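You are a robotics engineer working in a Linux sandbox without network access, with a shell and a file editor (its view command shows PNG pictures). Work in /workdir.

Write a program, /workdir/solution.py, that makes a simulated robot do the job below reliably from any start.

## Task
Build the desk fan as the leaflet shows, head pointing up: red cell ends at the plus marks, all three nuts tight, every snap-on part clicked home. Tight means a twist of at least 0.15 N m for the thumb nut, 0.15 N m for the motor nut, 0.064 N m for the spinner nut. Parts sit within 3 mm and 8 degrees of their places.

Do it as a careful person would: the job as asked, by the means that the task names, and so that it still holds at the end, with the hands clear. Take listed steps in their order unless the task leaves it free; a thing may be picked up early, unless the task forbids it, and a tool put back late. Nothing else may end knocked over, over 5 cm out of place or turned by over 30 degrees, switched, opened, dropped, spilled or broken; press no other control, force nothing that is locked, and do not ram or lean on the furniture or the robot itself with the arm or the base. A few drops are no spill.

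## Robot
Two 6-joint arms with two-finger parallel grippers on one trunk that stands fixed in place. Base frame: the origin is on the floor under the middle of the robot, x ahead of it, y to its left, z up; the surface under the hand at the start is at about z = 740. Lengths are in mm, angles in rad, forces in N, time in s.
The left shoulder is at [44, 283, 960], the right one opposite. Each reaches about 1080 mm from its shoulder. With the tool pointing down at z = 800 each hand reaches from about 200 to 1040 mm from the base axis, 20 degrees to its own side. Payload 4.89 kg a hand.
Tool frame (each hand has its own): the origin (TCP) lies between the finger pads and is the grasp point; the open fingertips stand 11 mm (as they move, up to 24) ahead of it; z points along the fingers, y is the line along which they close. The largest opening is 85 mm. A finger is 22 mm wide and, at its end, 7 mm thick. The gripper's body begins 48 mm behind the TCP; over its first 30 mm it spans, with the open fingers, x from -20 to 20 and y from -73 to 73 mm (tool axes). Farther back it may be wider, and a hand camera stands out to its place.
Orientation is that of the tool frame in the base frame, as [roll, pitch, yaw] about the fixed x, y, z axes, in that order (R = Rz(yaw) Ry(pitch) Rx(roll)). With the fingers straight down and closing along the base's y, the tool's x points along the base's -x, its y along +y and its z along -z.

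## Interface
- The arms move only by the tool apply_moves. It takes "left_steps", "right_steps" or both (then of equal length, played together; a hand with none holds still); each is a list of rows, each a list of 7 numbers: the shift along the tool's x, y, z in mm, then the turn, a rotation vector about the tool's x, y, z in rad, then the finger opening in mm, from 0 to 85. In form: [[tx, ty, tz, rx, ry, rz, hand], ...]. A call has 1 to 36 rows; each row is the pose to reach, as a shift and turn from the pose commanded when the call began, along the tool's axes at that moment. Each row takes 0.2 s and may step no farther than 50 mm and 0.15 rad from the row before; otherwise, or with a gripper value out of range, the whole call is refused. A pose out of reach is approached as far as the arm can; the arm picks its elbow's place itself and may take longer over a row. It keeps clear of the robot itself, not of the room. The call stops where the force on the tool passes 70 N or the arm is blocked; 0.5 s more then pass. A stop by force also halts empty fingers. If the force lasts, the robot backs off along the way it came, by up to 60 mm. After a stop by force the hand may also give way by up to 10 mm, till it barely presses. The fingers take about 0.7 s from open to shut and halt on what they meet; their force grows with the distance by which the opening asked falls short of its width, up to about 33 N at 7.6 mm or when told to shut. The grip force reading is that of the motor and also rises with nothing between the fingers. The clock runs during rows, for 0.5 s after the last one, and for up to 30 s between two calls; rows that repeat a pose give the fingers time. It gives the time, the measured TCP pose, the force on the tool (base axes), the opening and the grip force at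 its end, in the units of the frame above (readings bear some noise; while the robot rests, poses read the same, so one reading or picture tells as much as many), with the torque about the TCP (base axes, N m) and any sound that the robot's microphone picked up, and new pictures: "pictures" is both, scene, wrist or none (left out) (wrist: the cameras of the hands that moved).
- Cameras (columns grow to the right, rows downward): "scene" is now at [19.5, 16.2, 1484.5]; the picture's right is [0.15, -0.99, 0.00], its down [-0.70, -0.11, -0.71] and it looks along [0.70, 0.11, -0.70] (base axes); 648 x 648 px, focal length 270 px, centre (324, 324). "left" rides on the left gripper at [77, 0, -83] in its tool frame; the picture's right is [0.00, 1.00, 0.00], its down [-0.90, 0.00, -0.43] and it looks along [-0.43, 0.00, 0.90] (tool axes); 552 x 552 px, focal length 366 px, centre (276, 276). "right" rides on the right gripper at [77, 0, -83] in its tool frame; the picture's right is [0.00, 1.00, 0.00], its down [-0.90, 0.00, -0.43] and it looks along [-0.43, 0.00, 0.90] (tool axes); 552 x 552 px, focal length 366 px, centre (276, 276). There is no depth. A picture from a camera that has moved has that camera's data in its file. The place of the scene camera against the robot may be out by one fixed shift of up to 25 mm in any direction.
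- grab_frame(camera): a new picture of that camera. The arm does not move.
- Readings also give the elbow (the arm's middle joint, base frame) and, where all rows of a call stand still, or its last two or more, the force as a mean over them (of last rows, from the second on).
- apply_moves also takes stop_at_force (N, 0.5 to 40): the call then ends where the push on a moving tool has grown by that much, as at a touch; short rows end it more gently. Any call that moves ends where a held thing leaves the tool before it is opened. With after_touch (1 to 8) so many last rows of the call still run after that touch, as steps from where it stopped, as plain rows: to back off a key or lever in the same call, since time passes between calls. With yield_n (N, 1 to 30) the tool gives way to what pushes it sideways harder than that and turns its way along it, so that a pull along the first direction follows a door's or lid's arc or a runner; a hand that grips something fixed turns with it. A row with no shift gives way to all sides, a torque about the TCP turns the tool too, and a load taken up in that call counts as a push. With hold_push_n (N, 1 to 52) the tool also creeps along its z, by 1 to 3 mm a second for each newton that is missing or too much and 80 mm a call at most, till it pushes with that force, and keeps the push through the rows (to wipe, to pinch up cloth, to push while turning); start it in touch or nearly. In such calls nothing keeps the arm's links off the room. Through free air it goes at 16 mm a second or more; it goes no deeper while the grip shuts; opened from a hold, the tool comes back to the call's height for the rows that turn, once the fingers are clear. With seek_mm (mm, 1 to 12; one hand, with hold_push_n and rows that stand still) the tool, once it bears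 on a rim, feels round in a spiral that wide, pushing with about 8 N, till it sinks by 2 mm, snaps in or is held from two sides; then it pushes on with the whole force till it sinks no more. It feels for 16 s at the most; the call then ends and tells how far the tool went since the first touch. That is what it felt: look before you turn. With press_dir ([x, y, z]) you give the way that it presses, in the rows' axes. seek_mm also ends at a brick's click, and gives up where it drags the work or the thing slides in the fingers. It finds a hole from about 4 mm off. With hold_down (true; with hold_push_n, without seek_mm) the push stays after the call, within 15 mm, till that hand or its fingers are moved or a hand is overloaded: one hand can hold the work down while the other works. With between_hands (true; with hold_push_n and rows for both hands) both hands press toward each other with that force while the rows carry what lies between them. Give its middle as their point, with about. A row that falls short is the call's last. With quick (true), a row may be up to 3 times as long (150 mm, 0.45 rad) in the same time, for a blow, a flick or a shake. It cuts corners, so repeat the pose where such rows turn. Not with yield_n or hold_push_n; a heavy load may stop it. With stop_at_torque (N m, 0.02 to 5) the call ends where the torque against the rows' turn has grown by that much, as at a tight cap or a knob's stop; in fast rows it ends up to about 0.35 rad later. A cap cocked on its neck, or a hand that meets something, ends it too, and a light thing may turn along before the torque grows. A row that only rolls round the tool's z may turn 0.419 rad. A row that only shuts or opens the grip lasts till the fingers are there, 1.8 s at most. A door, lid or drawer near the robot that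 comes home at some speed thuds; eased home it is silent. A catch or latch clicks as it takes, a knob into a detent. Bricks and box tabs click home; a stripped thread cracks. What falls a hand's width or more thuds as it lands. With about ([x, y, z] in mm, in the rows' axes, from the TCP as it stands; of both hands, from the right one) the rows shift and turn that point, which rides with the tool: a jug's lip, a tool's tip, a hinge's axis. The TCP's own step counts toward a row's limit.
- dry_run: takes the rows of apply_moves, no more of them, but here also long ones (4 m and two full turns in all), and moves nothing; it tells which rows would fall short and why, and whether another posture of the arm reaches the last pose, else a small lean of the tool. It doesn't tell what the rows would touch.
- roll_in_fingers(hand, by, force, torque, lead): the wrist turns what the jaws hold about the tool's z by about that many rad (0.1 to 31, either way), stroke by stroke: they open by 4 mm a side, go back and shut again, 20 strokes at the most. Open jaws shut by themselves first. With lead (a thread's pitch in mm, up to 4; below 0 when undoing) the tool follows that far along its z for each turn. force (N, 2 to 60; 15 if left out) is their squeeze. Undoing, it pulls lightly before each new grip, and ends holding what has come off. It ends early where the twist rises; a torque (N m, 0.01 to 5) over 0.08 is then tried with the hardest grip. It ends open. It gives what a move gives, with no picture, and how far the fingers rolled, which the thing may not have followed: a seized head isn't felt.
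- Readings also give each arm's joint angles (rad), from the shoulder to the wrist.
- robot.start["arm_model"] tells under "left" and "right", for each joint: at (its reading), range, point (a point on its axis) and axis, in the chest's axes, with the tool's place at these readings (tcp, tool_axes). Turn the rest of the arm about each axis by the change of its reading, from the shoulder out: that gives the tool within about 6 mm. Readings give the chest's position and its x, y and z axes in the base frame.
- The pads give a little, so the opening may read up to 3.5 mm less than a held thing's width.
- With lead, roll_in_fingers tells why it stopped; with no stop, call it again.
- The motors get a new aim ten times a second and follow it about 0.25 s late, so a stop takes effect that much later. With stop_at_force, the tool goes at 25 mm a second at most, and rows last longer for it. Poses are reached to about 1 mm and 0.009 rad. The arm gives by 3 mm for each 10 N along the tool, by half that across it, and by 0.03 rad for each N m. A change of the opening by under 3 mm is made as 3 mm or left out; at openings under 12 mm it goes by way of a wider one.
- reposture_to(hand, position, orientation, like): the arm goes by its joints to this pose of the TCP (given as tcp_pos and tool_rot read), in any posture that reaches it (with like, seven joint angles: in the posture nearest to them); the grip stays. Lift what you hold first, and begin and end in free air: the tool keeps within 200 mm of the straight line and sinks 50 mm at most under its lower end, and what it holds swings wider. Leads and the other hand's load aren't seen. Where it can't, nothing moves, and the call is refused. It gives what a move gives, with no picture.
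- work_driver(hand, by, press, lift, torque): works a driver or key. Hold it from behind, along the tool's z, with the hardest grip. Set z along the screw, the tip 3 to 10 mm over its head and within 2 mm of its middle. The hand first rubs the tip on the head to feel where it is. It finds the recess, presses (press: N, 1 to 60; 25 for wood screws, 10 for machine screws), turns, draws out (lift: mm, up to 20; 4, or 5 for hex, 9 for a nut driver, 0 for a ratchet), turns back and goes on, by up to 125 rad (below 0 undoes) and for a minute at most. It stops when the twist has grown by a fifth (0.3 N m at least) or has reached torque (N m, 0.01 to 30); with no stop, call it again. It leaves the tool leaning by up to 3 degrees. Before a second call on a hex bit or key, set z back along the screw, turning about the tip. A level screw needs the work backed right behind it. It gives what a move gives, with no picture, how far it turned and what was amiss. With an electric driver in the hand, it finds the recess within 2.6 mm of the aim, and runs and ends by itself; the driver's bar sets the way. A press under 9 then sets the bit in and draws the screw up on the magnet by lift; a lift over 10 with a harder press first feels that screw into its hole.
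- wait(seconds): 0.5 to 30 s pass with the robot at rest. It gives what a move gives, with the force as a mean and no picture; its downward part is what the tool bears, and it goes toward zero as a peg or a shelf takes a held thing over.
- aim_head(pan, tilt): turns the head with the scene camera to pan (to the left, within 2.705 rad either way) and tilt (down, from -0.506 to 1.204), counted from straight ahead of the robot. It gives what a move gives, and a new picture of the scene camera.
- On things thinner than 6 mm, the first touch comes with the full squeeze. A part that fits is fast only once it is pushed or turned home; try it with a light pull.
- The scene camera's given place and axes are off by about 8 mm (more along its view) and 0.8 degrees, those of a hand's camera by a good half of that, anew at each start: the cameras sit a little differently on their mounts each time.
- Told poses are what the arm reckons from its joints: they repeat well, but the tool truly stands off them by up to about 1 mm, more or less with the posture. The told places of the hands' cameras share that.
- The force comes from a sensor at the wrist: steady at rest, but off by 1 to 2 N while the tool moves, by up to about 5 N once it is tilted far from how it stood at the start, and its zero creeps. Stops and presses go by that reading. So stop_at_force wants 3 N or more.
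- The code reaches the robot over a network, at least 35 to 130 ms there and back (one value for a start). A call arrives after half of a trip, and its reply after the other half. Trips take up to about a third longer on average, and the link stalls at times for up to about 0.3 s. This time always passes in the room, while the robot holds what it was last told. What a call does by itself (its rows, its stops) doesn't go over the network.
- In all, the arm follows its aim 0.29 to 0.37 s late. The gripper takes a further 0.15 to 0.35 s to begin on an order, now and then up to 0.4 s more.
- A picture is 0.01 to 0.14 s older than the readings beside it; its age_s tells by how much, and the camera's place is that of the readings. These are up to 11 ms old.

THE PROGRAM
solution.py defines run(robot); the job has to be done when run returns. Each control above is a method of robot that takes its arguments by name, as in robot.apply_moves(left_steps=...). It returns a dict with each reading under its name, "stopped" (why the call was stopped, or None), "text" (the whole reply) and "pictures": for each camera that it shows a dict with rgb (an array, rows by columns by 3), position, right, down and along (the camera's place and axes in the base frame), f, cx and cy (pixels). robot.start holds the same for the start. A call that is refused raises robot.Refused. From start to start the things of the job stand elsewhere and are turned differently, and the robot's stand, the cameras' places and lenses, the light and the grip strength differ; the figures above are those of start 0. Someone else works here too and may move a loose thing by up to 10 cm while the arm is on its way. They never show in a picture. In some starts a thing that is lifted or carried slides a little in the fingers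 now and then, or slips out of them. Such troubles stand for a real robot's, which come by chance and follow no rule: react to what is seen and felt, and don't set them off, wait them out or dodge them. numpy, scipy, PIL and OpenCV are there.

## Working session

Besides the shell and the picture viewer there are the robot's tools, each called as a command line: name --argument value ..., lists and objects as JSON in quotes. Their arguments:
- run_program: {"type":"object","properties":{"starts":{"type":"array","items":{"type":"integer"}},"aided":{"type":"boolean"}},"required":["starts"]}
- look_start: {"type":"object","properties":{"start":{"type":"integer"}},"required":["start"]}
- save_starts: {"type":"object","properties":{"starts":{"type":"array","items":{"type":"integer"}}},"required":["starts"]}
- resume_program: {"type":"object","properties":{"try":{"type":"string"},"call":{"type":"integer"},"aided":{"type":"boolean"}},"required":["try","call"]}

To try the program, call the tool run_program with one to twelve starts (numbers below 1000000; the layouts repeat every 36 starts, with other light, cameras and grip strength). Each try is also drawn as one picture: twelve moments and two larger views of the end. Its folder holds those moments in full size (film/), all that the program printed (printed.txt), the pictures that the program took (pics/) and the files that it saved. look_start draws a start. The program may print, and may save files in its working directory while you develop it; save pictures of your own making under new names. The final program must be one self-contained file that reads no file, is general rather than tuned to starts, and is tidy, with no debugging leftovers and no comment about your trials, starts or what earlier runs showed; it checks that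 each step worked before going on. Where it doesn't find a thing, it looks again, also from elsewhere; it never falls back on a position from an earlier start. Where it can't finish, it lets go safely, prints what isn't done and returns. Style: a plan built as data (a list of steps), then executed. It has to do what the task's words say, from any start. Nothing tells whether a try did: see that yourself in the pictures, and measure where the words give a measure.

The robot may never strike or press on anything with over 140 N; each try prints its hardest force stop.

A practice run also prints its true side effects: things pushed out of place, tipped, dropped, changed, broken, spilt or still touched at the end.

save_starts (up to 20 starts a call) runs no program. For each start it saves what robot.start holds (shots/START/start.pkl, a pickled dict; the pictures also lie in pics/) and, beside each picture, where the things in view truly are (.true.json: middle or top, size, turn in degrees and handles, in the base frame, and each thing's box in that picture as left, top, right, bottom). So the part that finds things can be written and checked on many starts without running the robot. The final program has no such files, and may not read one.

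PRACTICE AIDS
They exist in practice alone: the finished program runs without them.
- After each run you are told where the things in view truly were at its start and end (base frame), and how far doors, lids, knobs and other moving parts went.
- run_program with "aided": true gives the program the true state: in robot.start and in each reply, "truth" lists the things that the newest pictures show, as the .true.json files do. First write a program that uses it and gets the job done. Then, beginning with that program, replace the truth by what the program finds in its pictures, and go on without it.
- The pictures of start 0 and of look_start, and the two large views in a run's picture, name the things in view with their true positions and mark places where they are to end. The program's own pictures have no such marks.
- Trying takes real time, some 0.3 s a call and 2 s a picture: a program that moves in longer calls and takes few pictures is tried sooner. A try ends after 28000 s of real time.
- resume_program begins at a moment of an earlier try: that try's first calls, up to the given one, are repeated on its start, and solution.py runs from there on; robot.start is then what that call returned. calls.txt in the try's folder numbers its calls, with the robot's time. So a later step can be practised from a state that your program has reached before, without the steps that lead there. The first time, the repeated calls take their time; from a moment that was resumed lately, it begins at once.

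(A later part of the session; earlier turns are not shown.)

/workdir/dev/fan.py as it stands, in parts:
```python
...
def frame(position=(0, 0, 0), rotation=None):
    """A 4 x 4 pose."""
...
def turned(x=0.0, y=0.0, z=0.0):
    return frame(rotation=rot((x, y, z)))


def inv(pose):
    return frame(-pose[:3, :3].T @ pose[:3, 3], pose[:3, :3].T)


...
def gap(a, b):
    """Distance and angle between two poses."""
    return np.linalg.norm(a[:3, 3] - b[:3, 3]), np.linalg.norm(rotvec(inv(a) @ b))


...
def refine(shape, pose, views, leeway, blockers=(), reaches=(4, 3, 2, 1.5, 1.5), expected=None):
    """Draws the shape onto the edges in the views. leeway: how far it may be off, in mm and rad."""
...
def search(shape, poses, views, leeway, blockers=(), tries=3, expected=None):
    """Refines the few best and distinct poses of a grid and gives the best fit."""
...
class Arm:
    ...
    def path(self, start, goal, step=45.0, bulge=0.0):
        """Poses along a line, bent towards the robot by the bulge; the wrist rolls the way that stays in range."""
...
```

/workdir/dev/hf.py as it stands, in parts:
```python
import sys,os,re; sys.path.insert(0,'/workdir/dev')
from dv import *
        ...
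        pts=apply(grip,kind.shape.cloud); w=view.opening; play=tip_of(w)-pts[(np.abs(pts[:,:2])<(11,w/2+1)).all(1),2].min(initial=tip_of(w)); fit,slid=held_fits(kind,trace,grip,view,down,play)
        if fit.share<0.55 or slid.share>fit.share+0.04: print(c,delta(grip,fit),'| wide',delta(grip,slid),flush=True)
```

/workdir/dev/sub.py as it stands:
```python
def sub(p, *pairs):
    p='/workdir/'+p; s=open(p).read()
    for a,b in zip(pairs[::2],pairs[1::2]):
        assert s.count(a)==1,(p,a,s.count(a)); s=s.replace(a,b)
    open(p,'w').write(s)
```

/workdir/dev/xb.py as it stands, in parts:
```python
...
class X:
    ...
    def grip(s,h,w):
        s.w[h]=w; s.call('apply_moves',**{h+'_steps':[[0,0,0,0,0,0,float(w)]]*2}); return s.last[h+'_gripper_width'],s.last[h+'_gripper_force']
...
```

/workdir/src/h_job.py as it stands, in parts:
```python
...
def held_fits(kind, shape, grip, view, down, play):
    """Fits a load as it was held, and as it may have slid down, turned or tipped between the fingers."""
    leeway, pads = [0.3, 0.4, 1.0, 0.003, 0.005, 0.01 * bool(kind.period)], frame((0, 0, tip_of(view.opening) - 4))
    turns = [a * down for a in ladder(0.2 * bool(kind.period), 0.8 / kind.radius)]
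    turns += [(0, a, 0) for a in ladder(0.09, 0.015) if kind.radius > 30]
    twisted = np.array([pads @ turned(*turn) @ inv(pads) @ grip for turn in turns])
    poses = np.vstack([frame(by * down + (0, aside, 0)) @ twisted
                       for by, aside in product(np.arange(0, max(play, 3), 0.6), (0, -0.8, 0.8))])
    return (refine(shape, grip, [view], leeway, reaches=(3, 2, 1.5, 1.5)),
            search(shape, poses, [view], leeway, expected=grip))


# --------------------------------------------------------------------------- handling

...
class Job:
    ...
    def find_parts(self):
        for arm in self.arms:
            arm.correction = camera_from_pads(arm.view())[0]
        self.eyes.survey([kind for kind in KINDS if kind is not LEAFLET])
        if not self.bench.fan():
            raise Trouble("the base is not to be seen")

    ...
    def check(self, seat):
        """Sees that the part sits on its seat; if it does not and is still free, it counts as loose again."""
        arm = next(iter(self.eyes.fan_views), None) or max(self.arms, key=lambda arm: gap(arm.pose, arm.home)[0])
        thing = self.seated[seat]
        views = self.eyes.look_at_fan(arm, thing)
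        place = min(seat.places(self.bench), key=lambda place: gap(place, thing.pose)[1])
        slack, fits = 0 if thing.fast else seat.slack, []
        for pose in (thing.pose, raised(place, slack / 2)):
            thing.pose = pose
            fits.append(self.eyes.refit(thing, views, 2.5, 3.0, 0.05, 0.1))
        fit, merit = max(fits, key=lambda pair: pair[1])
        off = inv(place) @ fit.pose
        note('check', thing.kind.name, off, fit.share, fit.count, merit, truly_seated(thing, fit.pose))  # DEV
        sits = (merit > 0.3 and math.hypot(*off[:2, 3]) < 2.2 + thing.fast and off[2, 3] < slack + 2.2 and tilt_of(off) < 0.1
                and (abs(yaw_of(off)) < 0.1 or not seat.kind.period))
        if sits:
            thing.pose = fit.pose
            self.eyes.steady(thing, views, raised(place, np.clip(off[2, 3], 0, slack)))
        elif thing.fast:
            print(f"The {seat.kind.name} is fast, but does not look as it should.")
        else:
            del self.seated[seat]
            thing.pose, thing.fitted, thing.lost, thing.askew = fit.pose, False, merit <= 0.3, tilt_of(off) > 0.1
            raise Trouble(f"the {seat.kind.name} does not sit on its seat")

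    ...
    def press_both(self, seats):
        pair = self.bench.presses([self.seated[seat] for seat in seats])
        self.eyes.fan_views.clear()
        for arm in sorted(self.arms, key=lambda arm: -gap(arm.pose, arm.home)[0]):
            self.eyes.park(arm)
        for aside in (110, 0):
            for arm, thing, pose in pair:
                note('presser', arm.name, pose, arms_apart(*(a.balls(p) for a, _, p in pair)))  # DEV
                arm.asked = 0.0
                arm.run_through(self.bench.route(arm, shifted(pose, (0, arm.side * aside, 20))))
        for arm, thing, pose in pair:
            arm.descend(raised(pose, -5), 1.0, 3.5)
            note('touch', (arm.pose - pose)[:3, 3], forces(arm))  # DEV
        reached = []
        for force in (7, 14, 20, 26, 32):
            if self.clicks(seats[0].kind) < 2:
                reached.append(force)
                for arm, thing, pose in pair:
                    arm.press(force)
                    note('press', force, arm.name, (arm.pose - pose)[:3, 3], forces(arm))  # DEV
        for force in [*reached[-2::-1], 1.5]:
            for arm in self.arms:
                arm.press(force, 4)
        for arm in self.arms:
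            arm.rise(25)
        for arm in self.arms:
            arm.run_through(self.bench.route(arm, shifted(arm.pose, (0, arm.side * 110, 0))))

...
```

```bash
cd /workdir; cat > /tmp/ed2.py <<'E'
import sys; sys.path.insert(0,'/workdir/dev')
from sub import sub
sub('src/h_job.py',
"""    poses = np.vstack([frame(by * down + (0, aside, 0)) @ twisted
                       for by, aside in product(np.arange(0, max(play, 3), 0.6), (0, -0.8, 0.8))])
    return (refine(shape, grip, [view], leeway, reaches=(3, 2, 1.5, 1.5)),
            search(shape, poses, [view], leeway, expected=grip))
""","""    poses = np.vstack([frame(by * down + (0, aside, 0)) @ twisted
                       for by, aside in product(np.arange(0, 6.1, 0.6), (0, -0.8, 0.8))])
    slides = [search(shape, frame(by * down) @ poses, [view], leeway, tries=4, expected=frame(by * down) @ grip)
              for by in np.arange(0, max(play - 6, 1), 6)]
    return (refine(shape, grip, [view], leeway, reaches=(3, 2, 1.5, 1.5)),
            max(slides, key=lambda fit: fit.share - 0.008 * gap(fit.pose, grip)[0]))
""")
E
python3 /tmp/ed2.py; dev/build.sh; cd dev; sed -i 's/if fit.share<0.55 or slid.share>fit.share+0.04/if fit.share<0.45 or slid.share>fit.share+0.08/' hf.py; time python3 hf.py 017 015 016 2>&1 | cut -c1-200 | sed 's/  */ /g'
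```

```text
('017', 36, 143, 147, 'speed board') [0.07 0.12 0.68] r[ 0. -0.1 -0.6] s0.72/38 | wide [0.3 0.09 0.57] r[ 0. 0.1 -0.1] s0.89/38
('017', 36, 384, 388, 'pivot cap') [-0.17 0.27 -0.09] r[ 0. 0.1 -0. ] s0.41/46 | wide [0.13 0.32 0.87] r[-0. -0. 0.2] s0.64/46
('017', 48, 128, 132, 'cell') [ 0.22 0.18 -0.96] r[ 0. -0.2 0.1] s0.73/56 | wide [-0.21 0.17 -0.71] r[0. 0.7 0.1] s0.92/56
('017', 49, 95, 99, 'cell') [-0.05 0.01 0.59] r[-0. -0.1 0.6] s0.68/56 | wide [-0.58 -0.56 1.7 ] r[-0. -2.9 0.1] s0.92/56
('017', 49, 451, 455, 'motor guard') [-0.13 -0.34 0.05] r[-0. -0. 0.2] s0.72/116 | wide [-0.1 -0.37 0.04] r[-0. 0. -0.1] s0.86/116
('017', 50, 95, 99, 'cell') [0.1 0.06 0.48] r[ 0. -0.3 -0. ] s0.65/53 | wide [-0.97 -0.04 2.38] r[-0. -4.1 -0.2] s0.88/53
('017', 50, 143, 147, 'speed board') [-0.08 0.21 0.28] r[-0. -0. 0.2] s0.38/30 | wide [-0.14 0.4 -1.07] r[-0. 0. 10.3] s0.77/24
('017', 50, 356, 360, 'motor guard') [ 0.03 0.1 -0.07] r[-0.1 0. 0. ] s0.27/98 | wide [-0.16 -0.87 1.79] r[0.1 0. 4.4] s0.88/95
('017', 50, 394, 398, 'pivot cap') [ 0.08 0.12 -0.25] r[-0. -0.1 0.1] s0.28/45 | wide [0.17 0.03 1.68] r[-0. -0.1 0.1] s0.79/45
('017', 51, 245, 250, 'yoke') [-0.24 0.99 0.09] r[ 0. -0. 0.] s0.79/57 | wide [-0.06 1.05 -0.19] r[0. 0.1 0.1] s0.89/56
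('017', 52, 127, 131, 'cell') [-0.04 0.16 -0.05] r[ 0. -0. 0.2] s0.48/61 | wide [0.55 0.61 0.65] r[-0. 5.2 0.7] s0.71/62
('015', 11, 120, 124, 'cell') [-0.23 0.44 -0.3 ] r[ 0. 0.1 -0.4] s0.71/58 | wide [-0.04 0.51 -0.67] r[-0. 0.8 0.2] s0.88/58
('015', 11, 204, 208, 'deck') [ 0.02 -0.91 -0.11] r[ 0.1 -0.2 -0. ] s0.45/148 | wide [ 0.36 -1.34 0.07] r[ 0. 0.5 -0.1] s0.79/146
('015', 19, 151, 155, 'speed board') [-0.06 0.28 -0.17] r[-0. -0. -0.] s0.63/25 | wide [-0.12 0.8 -0.2 ] r[-0. 0. 0.3] s0.75/24
('015', 4, 119, 123, 'cell') [0.24 0.16 0.33] r[ 0. -0.1 0. ] s0.68/44 | wide [-0.7 0.61 2.02] r[-0. -3.3 0.1] s0.78/43
('016', 10, 183, 188, 'cell') [ 0.14 0.17 -0.04] r[ 0. -0.1 -0.2] s0.64/65 | wide [-0.85 0.37 2. ] r[-0. -4.5 0.3] s0.97/65
('016', 10, 264, 268, 'speed knob') [-0.23 -0.2 0.42] r[-0. 0.2 0.5] s0.81/80 | wide [-0.35 -0.42 0.57] r[0. 0.3 3.8] s0.93/79
('016', 10, 690, 694, 'motor') [0.52 0.03 1.06] r[ 0. -0.1 -0.1] s0.68/88 | wide [0.6 0.59 1.37] r[-2. 0. -1.2] s0.84/88
('016', 10, 1029, 1033, 'domed guard') [ 0.29 0.16 -0.18] r[-0. -0.1 0.2] s0.17/197 | wide [ 1.68 -0.22 2.12] r[-0. 0.2 -0.4] s0.76/200
('016', 11, 156, 161, 'cell') [ 0.18 -0.1 0.08] r[-0. -0.1 0.3] s0.61/64 | wide [-0.22 -0.51 1.1 ] r[ 0. -2. 0.1] s0.89/64
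('016', 11, 214, 219, 'speed board') [-0.17 0.14 -0.03] r[ 0. 0.1 -0.6] s0.53/33 | wide [ 0.05 -0.83 -0.16] r[-0. 0.1 -1.5] s0.84/34
('016', 11, 512, 516, 'motor guard') [-0.08 -0.06 -0.17] r[-0. 0.1 0.1] s0.01/79 | wide [ 1.95 -1.03 6.24] r[-0.1 0.9 0.3] s0.16/77
('016', 11, 732, 736, 'motor') [-0.21 0.06 0.24] r[ 0. -0.1 -0.5] s0.60/63 | wide [-0.28 0.06 0.29] r[-0. -0.1 -5.2] s0.83/61
('016', 11, 1144, 1148, 'push pin') [-0.03 -0.01 0.08] r[-0. -0. -0.] s0.74/18 | wide [-0.09 -0.04 0.22] r[-0. 0. -0.] s0.85/18
('016', 2, 119, 124, 'cell') [ 0.35 -0.1 0.88] r[-0. -0.2 -0.2] s0.51/66 | wide [ 0.72 -0.02 0.61] r[-0. -0.3 0.2] s0.80/67
('016', 2, 395, 399, 'speed board') [0.06 0.16 0.18] r[-0. -0. 0.1] s0.38/26 | wide [0.18 0.22 0.34] r[-0. 0.1 1.7] s0.45/26
('016', 4, 219, 224, 'cell') [-0.12 -0.01 -0.47] r[-0. 0. 0.6] s0.59/41 | wide [ 0.15 0.8 -0.09] r[-0. 0.8 0.1] s0.86/38
('016', 4, 559, 563, 'pivot cap') [-0.2 0.3 -0.26] r[ 0. 0.2 -0.1] s0.50/44 | wide [0.1 0.25 1.35] r[-0. -0.1 -1.3] s0.60/44
('016', 5, 301, 305, 'speed knob') [ 0.1 -0.11 -0.43] r[-0. 0.2 -0.1] s0.67/58 | wide [-0.18 -0.08 -0.2 ] r[ 9.3 0.2 -6.7] s0.82/56
('016', 5, 488, 492, 'thumb nut') [-0.31 -0.08 0.64] r[ 0. 0. -0.] s0.34/140 | wide [ 1.61 -0.46 0.26] r[-0. -0. -0.] s0.38/143
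('016', 5, 512, 516, 'thumb nut') [-0.36 -0.19 0.03] r[-0. 0.4 -0. ] s0.45/100 | wide [-0.36 -0.19 0.03] r[-0. 0.4 -0. ] s0.45/100
real	1m2.199s
user	0m59.104s
sys	0m3.316s
```

```bash
cd /workdir; cat > /tmp/ed3.py <<'E'
import sys; sys.path.insert(0,'/workdir/dev')
from sub import sub
sub('src/h_job.py',
"""    twisted = np.array([pads @ turned(*turn) @ inv(pads) @ grip for turn in turns])
    poses = np.vstack([frame(by * down + (0, aside, 0)) @ twisted
                       for by, aside in product(np.arange(0, 6.1, 0.6), (0, -0.8, 0.8))])
    slides = [search(shape, frame(by * down) @ poses, [view], leeway, tries=4, expected=frame(by * down) @ grip)
              for by in np.arange(0, max(play - 6, 1), 6)]
    return (refine(shape, grip, [view], leeway, reaches=(3, 2, 1.5, 1.5)),
            max(slides, key=lambda fit: fit.share - 0.008 * gap(fit.pose, grip)[0]))
""","""    twisted, slides = np.array([pads @ turned(*turn) @ inv(pads) @ grip for turn in turns]), []
    for far, starts in product(np.arange(0, max(play - 6, 1), 6), (grip[None], twisted)):
        poses = np.vstack([frame((far + by) * down + (0, aside, 0)) @ starts
                           for by, aside in product(np.arange(0, 6.1, 0.6), (0, -0.8, 0.8))])
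        slides.append(search(shape, poses, [view], leeway, tries=4, expected=frame(far * down) @ grip))
    return (refine(shape, grip, [view], leeway, reaches=(3, 2, 1.5, 1.5)),
            max(slides, key=lambda fit: fit.share - np.dot(gap(fit.pose, grip), (0.008, 0.6))))
""")
E
python3 /tmp/ed3.py; dev/build.sh; cd dev; time python3 hf.py 017 015 016 2>&1 | cut -c1-200 | sed 's/  */ /g'
```

```text
('017', 36, 95, 99, 'cell') [-0. -0.16 0.29] r[-0. -0. 0.2] s0.59/47 | wide [ 0.06 -0.24 0.31] r[-0. -0.2 -0. ] s0.71/47
('017', 36, 143, 147, 'speed board') [0.07 0.12 0.68] r[ 0. -0.1 -0.6] s0.72/38 | wide [0.3 0.09 0.57] r[ 0. 0.1 -0.1] s0.89/38
('017', 36, 384, 388, 'pivot cap') [-0.17 0.27 -0.09] r[ 0. 0.1 -0. ] s0.41/46 | wide [0.13 0.32 0.87] r[-0. -0. 0.2] s0.64/46
('017', 48, 128, 132, 'cell') [ 0.22 0.18 -0.96] r[ 0. -0.2 0.1] s0.73/56 | wide [-0.21 0.17 -0.71] r[0. 0.7 0.1] s0.92/56
('017', 49, 95, 99, 'cell') [-0.05 0.01 0.59] r[-0. -0.1 0.6] s0.68/56 | wide [-0.58 -0.56 1.7 ] r[-0. -2.9 0.1] s0.92/56
('017', 49, 451, 455, 'motor guard') [-0.13 -0.34 0.05] r[-0. -0. 0.2] s0.72/116 | wide [-0.1 -0.37 0.04] r[-0. 0. -0.1] s0.86/116
('017', 50, 95, 99, 'cell') [0.1 0.06 0.48] r[ 0. -0.3 -0. ] s0.65/53 | wide [-0.97 -0.04 2.38] r[-0. -4.1 -0.2] s0.88/53
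('017', 50, 143, 147, 'speed board') [-0.08 0.21 0.28] r[-0. -0. 0.2] s0.38/30 | wide [-0.14 0.4 -1.07] r[-0. 0. 10.3] s0.77/24
('017', 50, 356, 360, 'motor guard') [ 0.03 0.1 -0.07] r[-0.1 0. 0. ] s0.27/98 | wide [-0.16 -0.87 1.79] r[0.1 0. 4.4] s0.88/95
('017', 50, 394, 398, 'pivot cap') [ 0.08 0.12 -0.25] r[-0. -0.1 0.1] s0.28/45 | wide [0.17 0.03 1.68] r[-0. -0.1 0.1] s0.79/45
('017', 51, 245, 250, 'yoke') [-0.24 0.99 0.09] r[ 0. -0. 0.] s0.79/57 | wide [-0.06 1.05 -0.19] r[0. 0.1 0.1] s0.89/56
('017', 52, 127, 131, 'cell') [-0.04 0.16 -0.05] r[ 0. -0. 0.2] s0.48/61 | wide [0.55 0.61 0.65] r[-0. 5.2 0.7] s0.71/62
('015', 11, 120, 124, 'cell') [-0.23 0.44 -0.3 ] r[ 0. 0.1 -0.4] s0.71/58 | wide [-0.04 0.51 -0.67] r[-0. 0.8 0.2] s0.88/58
('015', 11, 204, 208, 'deck') [ 0.02 -0.91 -0.11] r[ 0.1 -0.2 -0. ] s0.45/148 | wide [ 0.29 -1.33 -0.07] r[ 0. 0. -0.1] s0.79/146
('015', 19, 151, 155, 'speed board') [-0.06 0.28 -0.17] r[-0. -0. -0.] s0.63/25 | wide [-0.12 0.8 -0.2 ] r[-0. 0. 0.3] s0.75/24
('015', 4, 119, 123, 'cell') [0.24 0.16 0.33] r[ 0. -0.1 0. ] s0.68/44 | wide [-0.7 0.61 2.02] r[-0. -3.3 0.1] s0.78/43
('015', 5, 119, 123, 'cell') [-0.13 -0.27 -0.21] r[-0. 0.1 0.4] s0.62/51 | wide [-0.14 -0.13 -0.2 ] r[-0. 0.1 0.3] s0.72/51
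('016', 10, 183, 188, 'cell') [ 0.14 0.17 -0.04] r[ 0. -0.1 -0.2] s0.64/65 | wide [-0.85 0.37 2. ] r[-0. -4.5 0.3] s0.97/65
('016', 10, 264, 268, 'speed knob') [-0.23 -0.2 0.42] r[-0. 0.2 0.5] s0.81/80 | wide [-0.35 -0.42 0.57] r[0. 0.3 3.8] s0.93/79
('016', 10, 690, 694, 'motor') [0.52 0.03 1.06] r[ 0. -0.1 -0.1] s0.68/88 | wide [0.6 0.59 1.37] r[-2. 0. -1.2] s0.84/88
('016', 10, 1029, 1033, 'domed guard') [ 0.29 0.16 -0.18] r[-0. -0.1 0.2] s0.17/197 | wide [ 1.68 -0.22 2.12] r[-0. 0.2 -0.4] s0.76/200
('016', 11, 156, 161, 'cell') [ 0.18 -0.1 0.08] r[-0. -0.1 0.3] s0.61/64 | wide [-0.22 -0.51 1.1 ] r[ 0. -2. 0.1] s0.89/64
('016', 11, 214, 219, 'speed board') [-0.17 0.14 -0.03] r[ 0. 0.1 -0.6] s0.53/33 | wide [ 0.05 -0.83 -0.16] r[-0. 0.1 -1.5] s0.84/34
('016', 11, 512, 516, 'motor guard') [-0.08 -0.06 -0.17] r[-0. 0.1 0.1] s0.01/79 | wide [ 1.95 -1.03 6.24] r[-0.1 0.9 0.3] s0.16/77
('016', 11, 642, 646, 'pivot cap') [-0.24 0.08 0.34] r[ 0. 0.2 -0.2] s0.76/42 | wide [-0.38 0.07 0.58] r[ 0. 0.2 -0.1] s0.87/42
('016', 11, 732, 736, 'motor') [-0.21 0.06 0.24] r[ 0. -0.1 -0.5] s0.60/63 | wide [-0.28 0.06 0.29] r[-0. -0.1 -5.2] s0.83/61
('016', 11, 1144, 1148, 'push pin') [-0.03 -0.01 0.08] r[-0. -0. -0.] s0.74/18 | wide [-0.09 -0.04 0.22] r[-0. 0. -0.] s0.85/18
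('016', 2, 119, 124, 'cell') [ 0.35 -0.1 0.88] r[-0. -0.2 -0.2] s0.51/66 | wide [ 0.7 -0.03 0.7 ] r[-0. -0.2 0.2] s0.81/66
('016', 2, 395, 399, 'speed board') [0.06 0.16 0.18] r[-0. -0. 0.1] s0.38/26 | wide [0.18 0.22 0.34] r[-0. 0.1 1.7] s0.45/26
('016', 2, 490, 494, 'speed knob') [-0.35 0.36 0.09] r[0. 0.3 0.1] s0.73/77 | wide [-0.54 0.38 0.51] r[-0. 0.4 -0.1] s0.81/77
('016', 4, 219, 224, 'cell') [-0.12 -0.01 -0.47] r[-0. 0. 0.6] s0.59/41 | wide [ 0.15 0.8 -0.09] r[-0. 0.8 0.1] s0.86/38
('016', 4, 559, 563, 'pivot cap') [-0.2 0.3 -0.26] r[ 0. 0.2 -0.1] s0.50/44 | wide [-0.07 0.28 1.53] r[ 0. -0.1 -0.3] s0.64/44
('016', 5, 301, 305, 'speed knob') [ 0.1 -0.11 -0.43] r[-0. 0.2 -0.1] s0.67/58 | wide [-0.18 -0.08 -0.2 ] r[ 9.3 0.2 -6.7] s0.82/56
('016', 5, 488, 492, 'thumb nut') [-0.31 -0.08 0.64] r[ 0. 0. -0.] s0.34/140 | wide [ 1.61 -0.46 0.26] r[-0. -0. -0.] s0.38/143
('016', 5, 512, 516, 'thumb nut') [-0.36 -0.19 0.03] r[-0. 0.4 -0. ] s0.45/100 | wide [-0.36 -0.19 0.03] r[-0. 0.4 -0. ] s0.45/100
('016', 6, 183, 187, 'cell') [-0.29 0.03 -0.12] r[0. 0.5 0.1] s0.68/56 | wide [-0.01 -0. 0.04] r[ 0. -0.3 0. ] s0.76/56
('016', 8, 203, 207, 'cell') [ 0.11 -0.71 -0.1 ] r[-0. -0. 0.1] s0.71/54 | wide [ 0.02 -0.8 0.17] r[-0. -0.2 0. ] s0.84/54
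real	1m17.257s
user	1m14.812s
sys	0m3.005s
```

```bash
cd /workdir; cat > /tmp/ed4.py <<'E'
import sys; sys.path.insert(0,'/workdir/dev')
from sub import sub
sub('src/h_job.py',
"""max(self.arms, key=lambda arm: gap(arm.pose, arm.home)[0])""","""max(self.arms, key=lambda arm: arm.out)""",
"""        for arm in sorted(self.arms, key=lambda arm: -gap(arm.pose, arm.home)[0]):
""","""        for arm in self.arms:
""")
E
python3 /tmp/ed4.py; dev/build.sh; cd dev; (python3 fake.py 1 | tail -3) & (python3 fake.py 7 | tail -3); wait; ls resume.txt
```

```text
== pivot caps still home @781 t=1349 cpu=103 mem=137 09:23
The fan is built.
t 1353 calls 782 pics 206 cpu 103
== pivot caps still home @789 t=1366 cpu=186 mem=137 09:24
The fan is built.
t 1370 calls 790 pics 209 cpu 186
ls: cannot access 'resume.txt': No such file or directory
```

run_program --starts '[40,41,42,43,44,45,46,47,84,85,86,91]' --aided true

```text
start 40: the program ran to its end; ended at 1796 s after 847 calls; force stops 0; side effects: none; picture: runs/018_start40/film.png
truly, at the start (base frame, mm): round fan base middle [591.0, 130.0, 772.0], turned -93.0 degrees; steel ballast middle [474.0, 156.0, 750.0], turned 11.0 degrees; long cell middle [452.0, 423.0, 749.0], turned 139.0 degrees; long cell middle [597.0, 578.0, 749.0], turned 99.0 degrees; fan yoke middle [756.0, 434.0, 781.0], turned 179.0 degrees; motor guard middle [570.0, -73.0, 769.0], turned -89.0 degrees; large motor middle [732.0, 155.0, 774.0], turned -16.0 degrees; large rotor middle [806.0, 569.0, 751.0], turned 106.0 degrees; domed guard middle [689.0, -241.0, 759.0], turned -94.0 degrees; speed board middle [616.0, 503.0, 755.0], turned -94.0 degrees; base deck middle [547.0, 299.0, 750.0], turned -89.0 degrees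; speed knob middle [786.0, 191.0, 747.0], turned -102.0 degrees; thumb nut middle [472.0, 96.0, 748.0], turned -33.0 degrees; pivot cap middle [802.0, -9.0, 748.0], turned -46.0 degrees; pivot cap middle [752.0, 91.0, 748.0], turned 66.0 degrees; motor nut middle [730.0, -39.0, 749.0], turned -94.0 degrees
truly, at the end (base frame, mm): round fan base middle [594.0, 129.0, 772.0], turned -94.0 degrees; fan yoke middle [594.0, 130.0, 823.0], turned 84.0 degrees; motor guard middle [594.0, 130.0, 845.0], turned -96.0 degrees; large rotor middle [591.0, 131.0, 864.0], turned 84.0 degrees; domed guard middle [594.0, 129.0, 889.0], turned -96.0 degrees; base deck middle [594.0, 129.0, 776.0], turned -95.0 degrees; speed knob middle [551.0, 133.0, 781.0], turned -95.0 degrees; pivot cap middle [585.0, 45.0, 864.0], turned -96.0 degrees; pivot cap middle [603.0, 216.0, 864.0], turned -97.0 degrees; motor nut middle [594.0, 130.0, 843.0], turned -85.0 degrees; guard rivet middle [677.0, 121.0, 878.0], turned 103.0 degrees; guard rivet middle [512.0, 139.0, 878.0], turned -38.0 degrees; hub plug middle [594.0, 129.0, 907.0], turned 169.0 degrees; cell holder middle [542.0, 480.0, 750.0], turned -87.0 degrees
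second pivot cap: the fingers did not close on the pivot cap.
second pivot cap: the pivot cap is no longer as it was.
The fan is built.

start 41: the program ran to its end; ended at 1745 s after 809 calls; force stops 0; side effects: none; picture: runs/018_start41/film.png
truly, at the start (base frame, mm): round fan base middle [747.0, 137.0, 772.0], turned -87.0 degrees; steel ballast middle [611.0, 204.0, 750.0], turned -24.0 degrees; long cell middle [641.0, 579.0, 749.0], turned 118.0 degrees; long cell middle [576.0, 466.0, 749.0], turned 91.0 degrees; fan yoke middle [772.0, 329.0, 781.0], turned -68.0 degrees; motor guard middle [682.0, -61.0, 769.0], turned -87.0 degrees; large motor middle [836.0, -140.0, 774.0], turned 57.0 degrees; large rotor middle [809.0, 510.0, 751.0], turned -91.0 degrees; domed guard middle [768.0, -295.0, 759.0], turned -73.0 degrees; speed board middle [968.0, 351.0, 755.0], turned 12.0 degrees; base deck middle [599.0, 325.0, 750.0], turned 75.0 degrees; speed knob middle [861.0, 193.0, 747.0], turned -161.0 degrees; thumb nut middle [583.0, 94.0, 748.0], turned 36.0 degrees; pivot cap middle [914.0, 270.0, 748.0], turned -126.0 degrees; pivot cap middle [934.0, -38.0, 748.0], turned -171.0 degrees; motor nut middle [869.0, -32.0, 749.0], turned 155.0 degrees
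truly, at the end (base frame, mm): round fan base middle [749.0, 136.0, 772.0], turned -89.0 degrees; fan yoke middle [750.0, 136.0, 823.0], turned -91.0 degrees; motor guard middle [750.0, 137.0, 845.0], turned -91.0 degrees; large rotor middle [752.0, 135.0, 864.0], turned -127.0 degrees; domed guard middle [750.0, 137.0, 889.0], turned -91.0 degrees; base deck middle [749.0, 136.0, 776.0], turned -90.0 degrees; speed knob middle [706.0, 135.0, 781.0], turned -89.0 degrees; pivot cap middle [751.0, 222.0, 864.0], turned 89.0 degrees; pivot cap middle [748.0, 50.0, 864.0], turned -91.0 degrees; motor nut middle [750.0, 137.0, 843.0], turned 170.0 degrees; guard rivet middle [833.0, 135.0, 878.0], turned 26.0 degrees; guard rivet middle [667.0, 138.0, 878.0], turned 87.0 degrees; hub plug middle [750.0, 137.0, 907.0], turned -29.0 degrees; cell holder middle [642.0, 480.0, 750.0], turned -87.0 degrees
The motor guard has slid in the fingers.
The fan is built.

start 42: the program ran to its end; ended at 1899 s after 879 calls; force stops 0; side effects: none; picture: runs/018_start42/film.png
truly, at the start (base frame, mm): round fan base middle [770.0, 130.0, 772.0], turned -96.0 degrees; steel ballast middle [629.0, 198.0, 750.0], turned -74.0 degrees; long cell middle [784.0, 394.0, 749.0], turned -154.0 degrees; long cell middle [607.0, 561.0, 749.0], turned 69.0 degrees; fan yoke middle [846.0, 327.0, 781.0], turned -94.0 degrees; motor guard middle [756.0, -76.0, 769.0], turned -89.0 degrees; large motor middle [896.0, 16.0, 774.0], turned -101.0 degrees; large rotor middle [883.0, 582.0, 751.0], turned -34.0 degrees; domed guard middle [773.0, -323.0, 759.0], turned 139.0 degrees; speed board middle [1001.0, 429.0, 755.0], turned 14.0 degrees; base deck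 middle [726.0, 311.0, 750.0], turned -94.0 degrees; speed knob middle [993.0, 175.0, 747.0], turned 116.0 degrees; thumb nut middle [646.0, 73.0, 748.0], turned 127.0 degrees; pivot cap middle [980.0, 364.0, 748.0], turned 71.0 degrees; pivot cap middle [946.0, 305.0, 748.0], turned -86.0 degrees; motor nut middle [968.0, -53.0, 749.0], turned 83.0 degrees
truly, at the end (base frame, mm): round fan base middle [772.0, 129.0, 772.0], turned -97.0 degrees; fan yoke middle [773.0, 129.0, 823.0], turned 82.0 degrees; motor guard middle [773.0, 129.0, 845.0], turned -98.0 degrees; large rotor middle [776.0, 130.0, 864.0], turned -62.0 degrees; domed guard middle [773.0, 129.0, 889.0], turned -98.0 degrees; base deck middle [772.0, 129.0, 776.0], turned -97.0 degrees; speed knob middle [730.0, 135.0, 781.0], turned -98.0 degrees; pivot cap middle [785.0, 214.0, 864.0], turned -98.0 degrees; pivot cap middle [760.0, 44.0, 864.0], turned -98.0 degrees; motor nut middle [773.0, 129.0, 843.0], turned 123.0 degrees; guard rivet middle [691.0, 140.0, 878.0], turned -1.0 degrees; guard rivet middle [855.0, 117.0, 878.0], turned 98.0 degrees; hub plug middle [773.0, 129.0, 907.0], turned -20.0 degrees; cell holder middle [702.0, 474.0, 750.0], turned -99.0 degrees
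hub plug: the hub plug slipped out of the fingers.
hub plug: the hub plug slipped out of the fingers.
The fan is built.

start 43: the program ran to its end; ended at 2017 s after 921 calls; force stops 0; side effects: none; picture: runs/018_start43/film.png
truly, at the start (base frame, mm): round fan base middle [667.0, 121.0, 772.0], turned -95.0 degrees; steel ballast middle [481.0, 207.0, 750.0], turned 175.0 degrees; long cell middle [548.0, 631.0, 749.0], turned -168.0 degrees; long cell middle [468.0, 436.0, 749.0], turned -179.0 degrees; fan yoke middle [695.0, 325.0, 781.0], turned -86.0 degrees; motor guard middle [563.0, -77.0, 769.0], turned -90.0 degrees; large motor middle [735.0, -66.0, 774.0], turned -10.0 degrees; large rotor middle [686.0, 574.0, 751.0], turned 160.0 degrees; domed guard middle [747.0, -311.0, 759.0], turned -32.0 degrees; speed board middle [803.0, 223.0, 755.0], turned 114.0 degrees; base deck middle [563.0, 328.0, 750.0], turned -79.0 degrees; speed knob middle [815.0, 79.0, 747.0], turned 45.0 degrees; thumb nut middle [522.0, 61.0, 748.0], turned 28.0 degrees; pivot cap middle [683.0, -54.0, 748.0], turned -10.0 degrees; pivot cap middle [779.0, 133.0, 748.0], turned 55.0 degrees; motor nut middle [781.0, -146.0, 749.0], turned -48.0 degrees
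truly, at the end (base frame, mm): round fan base middle [668.0, 119.0, 772.0], turned -97.0 degrees; fan yoke middle [669.0, 119.0, 823.0], turned -98.0 degrees; motor guard middle [669.0, 118.0, 845.0], turned -98.0 degrees; large rotor middle [666.0, 119.0, 864.0], turned 82.0 degrees; domed guard middle [668.0, 118.0, 889.0], turned 81.0 degrees; base deck middle [668.0, 119.0, 776.0], turned -97.0 degrees; speed knob middle [626.0, 124.0, 781.0], turned -97.0 degrees; thumb nut middle [668.0, 119.0, 798.0], turned 64.0 degrees; pivot cap middle [681.0, 204.0, 864.0], turned 82.0 degrees; pivot cap middle [657.0, 33.0, 864.0], turned -98.0 degrees; hub plug middle [668.0, 118.0, 907.0], turned -51.0 degrees; cell holder middle [542.0, 480.0, 750.0], turned -87.0 degrees
The cell has slid in the fingers.
The motor guard has slid in the fingers.
The spinner nut has slid in the fingers.
hub plug: the hub plug slipped out of the fingers.
hub plug: the hub plug slipped out of the fingers.
The fan is built.

start 44: the program ran to its end; ended at 1889 s after 854 calls; force stops 0; side effects: none; picture: runs/018_start44/film.png
truly, at the start (base frame, mm): round fan base middle [735.0, 124.0, 772.0], turned -83.0 degrees; steel ballast middle [605.0, 184.0, 750.0], turned -86.0 degrees; long cell middle [580.0, 590.0, 749.0], turned 22.0 degrees; long cell middle [571.0, 467.0, 749.0], turned 103.0 degrees; fan yoke middle [782.0, 326.0, 781.0], turned -90.0 degrees; motor guard middle [670.0, -66.0, 769.0], turned -92.0 degrees; large motor middle [860.0, 142.0, 774.0], turned -166.0 degrees; large rotor middle [794.0, 579.0, 751.0], turned -9.0 degrees; domed guard middle [948.0, -209.0, 759.0], turned -165.0 degrees; speed board middle [902.0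, 232.0, 755.0], turned 0.0 degrees; base deck middle [641.0, 304.0, 750.0], turned -89.0 degrees; speed knob middle [879.0, 387.0, 747.0], turned -110.0 degrees; thumb nut middle [593.0, 73.0, 748.0], turned -160.0 degrees; pivot cap middle [815.0, -131.0, 748.0], turned 165.0 degrees; pivot cap middle [925.0, 310.0, 748.0], turned 138.0 degrees; motor nut middle [832.0, -21.0, 749.0], turned -157.0 degrees
truly, at the end (base frame, mm): round fan base middle [769.0, 77.0, 772.0], turned -84.0 degrees; fan yoke middle [768.0, 77.0, 823.0], turned 95.0 degrees; motor guard middle [769.0, 77.0, 845.0], turned -85.0 degrees; large rotor middle [770.0, 79.0, 864.0], turned -49.0 degrees; domed guard middle [769.0, 78.0, 889.0], turned -85.0 degrees; base deck middle [769.0, 77.0, 776.0], turned -84.0 degrees; speed knob middle [726.0, 73.0, 781.0], turned -84.0 degrees; pivot cap middle [776.0, -9.0, 864.0], turned -85.0 degrees; pivot cap middle [761.0, 162.0, 864.0], turned 95.0 degrees; motor nut middle [769.0, 77.0, 843.0], turned -108.0 degrees; guard rivet middle [686.0, 70.0, 878.0], turned 131.0 degrees; guard rivet middle [851.0, 84.0, 878.0], turned 20.0 degrees; hub plug middle [769.0, 78.0, 907.0], turned 36.0 degrees; cell holder middle [655.0, 510.0, 750.0], turned -84.0 degrees
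left camera trued up: the views of the base do not agree.
The speed board has slid in the fingers.
The fan is built.

start 45: the program ran to its end; ended at 1831 s after 854 calls; force stops 0; side effects: none; picture: runs/018_start45/film.png
truly, at the start (base frame, mm): round fan base middle [711.0, 140.0, 772.0], turned -91.0 degrees; steel ballast middle [586.0, 159.0, 750.0], turned 137.0 degrees; long cell middle [619.0, 592.0, 749.0], turned 8.0 degrees; long cell middle [643.0, 477.0, 757.0], turned 1.0 degrees; fan yoke middle [844.0, 250.0, 781.0], turned -100.0 degrees; motor guard middle [651.0, -44.0, 769.0], turned -87.0 degrees; large motor middle [814.0, 6.0, 774.0], turned 103.0 degrees; large rotor middle [920.0, 538.0, 751.0], turned 57.0 degrees; domed guard middle [931.0, -295.0, 759.0], turned -72.0 degrees; speed board middle [1037.0, 367.0, 755.0], turned -37.0 degrees; base deck middle [653.0, 315.0, 750.0], turned -80.0 degrees; speed knob middle [948.0, 392.0, 747.0], turned -27.0 degrees; thumb nut middle [582.0, 101.0, 748.0], turned 61.0 degrees; pivot cap middle [893.0, -104.0, 748.0], turned 71.0 degrees; pivot cap middle [938.0, -10.0, 748.0], turned -92.0 degrees; motor nut middle [801.0, -104.0, 749.0], turned 72.0 degrees
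truly, at the end (base frame, mm): round fan base middle [714.0, 141.0, 772.0], turned -91.0 degrees; fan yoke middle [714.0, 141.0, 823.0], turned 87.0 degrees; motor guard middle [714.0, 140.0, 845.0], turned -93.0 degrees; large rotor middle [714.0, 143.0, 864.0], turned 15.0 degrees; domed guard middle [715.0, 140.0, 889.0], turned -93.0 degrees; base deck middle [714.0, 141.0, 776.0], turned -91.0 degrees; speed knob middle [671.0, 142.0, 781.0], turned -92.0 degrees; pivot cap middle [719.0, 226.0, 864.0], turned 87.0 degrees; pivot cap middle [709.0, 55.0, 864.0], turned -93.0 degrees; motor nut middle [714.0, 140.0, 843.0], turned 85.0 degrees; guard rivet middle [632.0, 145.0, 878.0], turned -21.0 degrees; guard rivet middle [797.0, 136.0, 878.0], turned -166.0 degrees; hub plug middle [715.0, 140.0, 907.0], turned -109.0 degrees; cell holder middle [643.0, 481.0, 750.0], turned -89.0 degrees
The fan is built.

start 46: the program ran to its end; ended at 1968 s after 943 calls; force stops 0; side effects: none; picture: runs/018_start46/film.png
truly, at the start (base frame, mm): round fan base middle [811.0, 20.0, 772.0], turned -91.0 degrees; steel ballast middle [676.0, 65.0, 750.0], turned -32.0 degrees; long cell middle [757.0, 381.0, 754.0], turned -176.0 degrees; long cell middle [606.0, 394.0, 749.0], turned -114.0 degrees; fan yoke middle [873.0, 219.0, 781.0], turned -84.0 degrees; motor guard middle [722.0, -170.0, 769.0], turned -86.0 degrees; large motor middle [790.0, 175.0, 774.0], turned -171.0 degrees; large rotor middle [949.0, 452.0, 751.0], turned -175.0 degrees; domed guard middle [1050.0, -329.0, 759.0], turned -150.0 degrees; speed board middle [954.0, 287.0, 755.0], turned 146.0 degrees; base deck middle [655.0, 247.0, 750.0], turned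 80.0 degrees; speed knob middle [937.0, 231.0, 747.0], turned -5.0 degrees; thumb nut middle [620.0, 19.0, 748.0], turned 77.0 degrees; pivot cap middle [940.0, 107.0, 748.0], turned 147.0 degrees; pivot cap middle [929.0, -4.0, 748.0], turned 111.0 degrees; motor nut middle [940.0, -74.0, 749.0], turned 33.0 degrees
truly, at the end (base frame, mm): round fan base middle [810.0, 21.0, 772.0], turned -94.0 degrees; fan yoke middle [810.0, 21.0, 823.0], turned -94.0 degrees; motor guard middle [810.0, 21.0, 845.0], turned -94.0 degrees; large rotor middle [807.0, 20.0, 864.0], turned 122.0 degrees; domed guard middle [809.0, 21.0, 889.0], turned -94.0 degrees; base deck middle [810.0, 21.0, 776.0], turned -94.0 degrees; speed knob middle [767.0, 23.0, 781.0], turned -94.0 degrees; pivot cap middle [804.0, -65.0, 864.0], turned 86.0 degrees; pivot cap middle [816.0, 107.0, 864.0], turned 86.0 degrees; motor nut middle [810.0, 21.0, 843.0], turned 32.0 degrees; guard rivet middle [727.0, 27.0, 878.0], turned 155.0 degrees; guard rivet middle [893.0, 15.0, 878.0], turned 46.0 degrees; hub plug middle [809.0, 21.0, 907.0], turned 149.0 degrees; cell holder middle [691.0, 422.0, 750.0], turned -92.0 degrees
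first cell: the cell slipped out of the fingers.
The cell has slid in the fingers.
The speed board has slid in the fingers.
speed board: the speed board does not click home.
The speed board has slid in the fingers.
thumb nut: the fingers did not close on the thumb nut.
thumb nut: the thumb nut is no longer as it was.
The rotor has slid in the fingers.
The fan is built.

start 47: the program ran to its end; ended at 1811 s after 851 calls; force stops 0; side effects: none; picture: runs/018_start47/film.png
truly, at the start (base frame, mm): round fan base middle [697.0, 85.0, 772.0], turned -90.0 degrees; steel ballast middle [560.0, 118.0, 750.0], turned 2.0 degrees; long cell middle [629.0, 591.0, 749.0], turned -135.0 degrees; long cell middle [542.0, 530.0, 749.0], turned 58.0 degrees; fan yoke middle [735.0, 271.0, 781.0], turned -96.0 degrees; motor guard middle [597.0, -110.0, 769.0], turned -10.0 degrees; large motor middle [816.0, 133.0, 774.0], turned -146.0 degrees; large rotor middle [876.0, 541.0, 751.0], turned 19.0 degrees; domed guard middle [712.0, -359.0, 759.0], turned 172.0 degrees; speed board middle [861.0, 298.0, 755.0], turned 89.0 degrees; base deck middle [583.0, 260.0, 750.0], turned 68.0 degrees; speed knob middle [810.0, 194.0, 747.0], turned -153.0 degrees; thumb nut middle [544.0, 55.0, 748.0], turned 174.0 degrees; pivot cap middle [934.0, 412.0, 748.0], turned -45.0 degrees; pivot cap middle [832.0, -54.0, 748.0], turned -162.0 degrees; motor nut middle [799.0, -145.0, 749.0], turned 7.0 degrees
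truly, at the end (base frame, mm): round fan base middle [699.0, 87.0, 772.0], turned -92.0 degrees; fan yoke middle [700.0, 87.0, 823.0], turned 87.0 degrees; motor guard middle [699.0, 88.0, 845.0], turned 87.0 degrees; large rotor middle [700.0, 90.0, 864.0], turned -20.0 degrees; domed guard middle [699.0, 87.0, 889.0], turned -93.0 degrees; base deck middle [699.0, 87.0, 776.0], turned -92.0 degrees; speed knob middle [656.0, 89.0, 781.0], turned -92.0 degrees; pivot cap middle [704.0, 173.0, 864.0], turned -93.0 degrees; pivot cap middle [695.0, 1.0, 864.0], turned -93.0 degrees; motor nut middle [699.0, 88.0, 843.0], turned 34.0 degrees; guard rivet middle [782.0, 83.0, 878.0], turned 140.0 degrees; guard rivet middle [616.0, 92.0, 878.0], turned 74.0 degrees; hub plug middle [699.0, 87.0, 907.0], turned -38.0 degrees; cell holder middle [592.0, 430.0, 750.0], turned -87.0 degrees
The fan is built.

start 84: the program ran to its end; ended at 1904 s after 866 calls; force stops 0; side effects: none; picture: runs/018_start84/film.png
truly, at the start (base frame, mm): round fan base middle [777.0, -30.0, 772.0], turned -93.0 degrees; steel ballast middle [656.0, 66.0, 750.0], turned 104.0 degrees; long cell middle [649.0, 449.0, 749.0], turned 36.0 degrees; long cell middle [610.0, 327.0, 749.0], turned -117.0 degrees; fan yoke middle [794.0, 161.0, 781.0], turned -105.0 degrees; motor guard middle [704.0, -220.0, 769.0], turned -90.0 degrees; large motor middle [659.0, -10.0, 774.0], turned 168.0 degrees; large rotor middle [837.0, 368.0, 751.0], turned -73.0 degrees; domed guard middle [941.0, -478.0, 759.0], turned -22.0 degrees; speed board middle [890.0, 238.0, 755.0], turned -57.0 degrees; base deck middle [659.0, 186.0, 750.0], turned -85.0 degrees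; speed knob middle [1028.0, 263.0, 747.0], turned 119.0 degrees; thumb nut middle [631.0, -85.0, 748.0], turned 87.0 degrees; pivot cap middle [984.0, 36.0, 748.0], turned 133.0 degrees; pivot cap middle [924.0, -20.0, 748.0], turned 140.0 degrees; motor nut middle [936.0, -151.0, 749.0], turned 150.0 degrees
truly, at the end (base frame, mm): round fan base middle [782.0, -32.0, 772.0], turned -93.0 degrees; fan yoke middle [782.0, -32.0, 823.0], turned 86.0 degrees; motor guard middle [782.0, -32.0, 845.0], turned -94.0 degrees; large rotor middle [784.0, -33.0, 864.0], turned -129.0 degrees; domed guard middle [782.0, -32.0, 889.0], turned 86.0 degrees; base deck middle [782.0, -32.0, 776.0], turned -94.0 degrees; speed knob middle [739.0, -30.0, 781.0], turned -94.0 degrees; pivot cap middle [788.0, 54.0, 864.0], turned 87.0 degrees; pivot cap middle [776.0, -117.0, 864.0], turned -94.0 degrees; motor nut middle [782.0, -32.0, 843.0], turned 134.0 degrees; guard rivet middle [864.0, -37.0, 878.0], turned -40.0 degrees; guard rivet middle [699.0, -26.0, 878.0], turned -85.0 degrees; hub plug middle [782.0, -32.0, 907.0], turned 140.0 degrees; cell holder middle [692.0, 330.0, 750.0], turned -87.0 degrees
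The motor guard has slid in the fingers.
The pivot cap has slid in the fingers.
The fan is built.

start 85: the program ran to its end; ended at 1954 s after 910 calls; force stops 0; side effects: none; picture: runs/018_start85/film.png
truly, at the start (base frame, mm): round fan base middle [765.0, 30.0, 772.0], turned -103.0 degrees; steel ballast middle [851.0, 254.0, 750.0], turned 98.0 degrees; long cell middle [713.0, 524.0, 749.0], turned -56.0 degrees; long cell middle [755.0, 440.0, 749.0], turned 28.0 degrees; fan yoke middle [785.0, 224.0, 781.0], turned -94.0 degrees; motor guard middle [683.0, -175.0, 769.0], turned -86.0 degrees; large motor middle [824.0, -118.0, 774.0], turned 78.0 degrees; large rotor middle [943.0, 449.0, 751.0], turned -44.0 degrees; domed guard middle [945.0, -400.0, 759.0], turned -38.0 degrees; speed board middle [919.0, 215.0, 755.0], turned 16.0 degrees; base deck middle [637.0, 214.0, 750.0], turned -80.0 degrees; speed knob middle [863.0, 153.0, 747.0], turned -143.0 degrees; thumb nut middle [594.0, 4.0, 748.0], turned 39.0 degrees; pivot cap middle [926.0, 132.0, 748.0], turned -70.0 degrees; pivot cap middle [948.0, 5.0, 748.0], turned -178.0 degrees; motor nut middle [844.0, -214.0, 749.0], turned -163.0 degrees
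truly, at the end (base frame, mm): round fan base middle [768.0, 32.0, 772.0], turned -106.0 degrees; fan yoke middle [768.0, 33.0, 823.0], turned -107.0 degrees; motor guard middle [768.0, 33.0, 845.0], turned -107.0 degrees; large rotor middle [771.0, 33.0, 864.0], turned -72.0 degrees; domed guard middle [768.0, 33.0, 889.0], turned 72.0 degrees; base deck middle [768.0, 32.0, 776.0], turned -106.0 degrees; speed knob middle [727.0, 44.0, 781.0], turned -106.0 degrees; pivot cap middle [743.0, -49.0, 864.0], turned 73.0 degrees; pivot cap middle [794.0, 115.0, 864.0], turned -107.0 degrees; motor nut middle [768.0, 33.0, 843.0], turned -149.0 degrees; guard rivet middle [848.0, 9.0, 878.0], turned -102.0 degrees; guard rivet middle [689.0, 58.0, 878.0], turned -177.0 degrees; hub plug middle [768.0, 33.0, 907.0], turned 98.0 degrees; cell holder middle [642.0, 380.0, 750.0], turned -87.0 degrees
The cell has slid in the fingers.
The cell has slid in the fingers.
thumb nut: the fingers did not close on the thumb nut.
thumb nut: the thumb nut is no longer as it was.
first pivot cap: the pivot cap slipped out of the fingers.
The fan is built.

start 86: the program ran to its end; ended at 1961 s after 885 calls; force stops 0; side effects: none; picture: runs/018_start86/film.png
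truly, at the start (base frame, mm): round fan base middle [733.0, 30.0, 772.0], turned -90.0 degrees; steel ballast middle [549.0, 237.0, 750.0], turned 89.0 degrees; long cell middle [663.0, 421.0, 757.0], turned 2.0 degrees; long cell middle [630.0, 516.0, 749.0], turned -50.0 degrees; fan yoke middle [787.0, 229.0, 781.0], turned -84.0 degrees; motor guard middle [605.0, -175.0, 769.0], turned 4.0 degrees; large motor middle [915.0, -13.0, 774.0], turned 110.0 degrees; large rotor middle [901.0, 475.0, 751.0], turned 160.0 degrees; domed guard middle [897.0, -402.0, 759.0], turned 37.0 degrees; speed board middle [890.0, 50.0, 755.0], turned 163.0 degrees; base deck middle [659.0, 222.0, 750.0], turned -94.0 degrees; speed knob middle [875.0, 221.0, 747.0], turned 84.0 degrees; thumb nut middle [623.0, 5.0, 748.0], turned -113.0 degrees; pivot cap middle [885.0, 128.0, 748.0], turned -170.0 degrees; pivot cap middle [583.0, 83.0, 748.0], turned -141.0 degrees; motor nut middle [784.0, -172.0, 749.0], turned 115.0 degrees
truly, at the end (base frame, mm): round fan base middle [736.0, 28.0, 772.0], turned -92.0 degrees; fan yoke middle [736.0, 28.0, 823.0], turned -93.0 degrees; motor guard middle [736.0, 29.0, 845.0], turned 87.0 degrees; large rotor middle [734.0, 27.0, 864.0], turned 124.0 degrees; domed guard middle [735.0, 29.0, 889.0], turned 87.0 degrees; base deck middle [736.0, 28.0, 776.0], turned -92.0 degrees; speed knob middle [693.0, 29.0, 781.0], turned -89.0 degrees; pivot cap middle [731.0, -58.0, 864.0], turned 87.0 degrees; pivot cap middle [741.0, 114.0, 864.0], turned 87.0 degrees; motor nut middle [736.0, 29.0, 843.0], turned 128.0 degrees; guard rivet middle [819.0, 24.0, 878.0], turned -30.0 degrees; guard rivet middle [653.0, 33.0, 878.0],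 turned -4.0 degrees; hub plug middle [735.0, 29.0, 907.0], turned -92.0 degrees; cell holder middle [664.0, 387.0, 750.0], turned -88.0 degrees
The speed board has slid in the fingers.
deck: the deck slipped out of the fingers.
deck: the deck slipped out of the fingers.
The rotor has slid in the fingers.
The fan is built.

start 91: the program ran to its end; ended at 1930 s after 875 calls; force stops 0; side effects: none; picture: runs/018_start91/film.png
truly, at the start (base frame, mm): round fan base middle [822.0, -12.0, 772.0], turned -89.0 degrees; steel ballast middle [619.0, 16.0, 750.0], turned 23.0 degrees; long cell middle [717.0, 394.0, 757.0], turned 4.0 degrees; long cell middle [630.0, 360.0, 749.0], turned -122.0 degrees; fan yoke middle [883.0, 195.0, 781.0], turned -87.0 degrees; motor guard middle [686.0, -229.0, 769.0], turned 0.0 degrees; large motor middle [839.0, -168.0, 774.0], turned 155.0 degrees; large rotor middle [956.0, 413.0, 751.0], turned 4.0 degrees; domed guard middle [974.0, -388.0, 759.0], turned -47.0 degrees; speed board middle [1000.0, 296.0, 755.0], turned 137.0 degrees; base deck middle [751.0, 190.0, 750.0], turned -71.0 degrees; speed knob middle [951.0, 42.0, 747.0], turned -171.0 degrees; thumb nut middle [694.0, 38.0, 748.0], turned -92.0 degrees; pivot cap middle [852.0, -223.0, 748.0], turned 55.0 degrees; pivot cap middle [1009.0, 185.0, 748.0], turned -77.0 degrees; motor nut middle [970.0, -196.0, 749.0], turned 121.0 degrees
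truly, at the end (base frame, mm): round fan base middle [824.0, -10.0, 772.0], turned -88.0 degrees; fan yoke middle [824.0, -9.0, 823.0], turned -89.0 degrees; motor guard middle [824.0, -9.0, 845.0], turned 91.0 degrees; large rotor middle [825.0, -6.0, 864.0], turned -17.0 degrees; domed guard middle [824.0, -9.0, 889.0], turned -89.0 degrees; base deck middle [824.0, -10.0, 776.0], turned -89.0 degrees; speed knob middle [781.0, -11.0, 781.0], turned -87.0 degrees; pivot cap middle [826.0, -95.0, 864.0], turned 91.0 degrees; pivot cap middle [822.0, 77.0, 864.0], turned 91.0 degrees; motor nut middle [824.0, -9.0, 843.0], turned 110.0 degrees; guard rivet middle [741.0, -10.0, 878.0], turned 127.0 degrees; guard rivet middle [907.0, -7.0, 878.0], turned 110.0 degrees; hub plug middle [824.0, -9.0, 907.0], turned -108.0 degrees
The fan is built.
```

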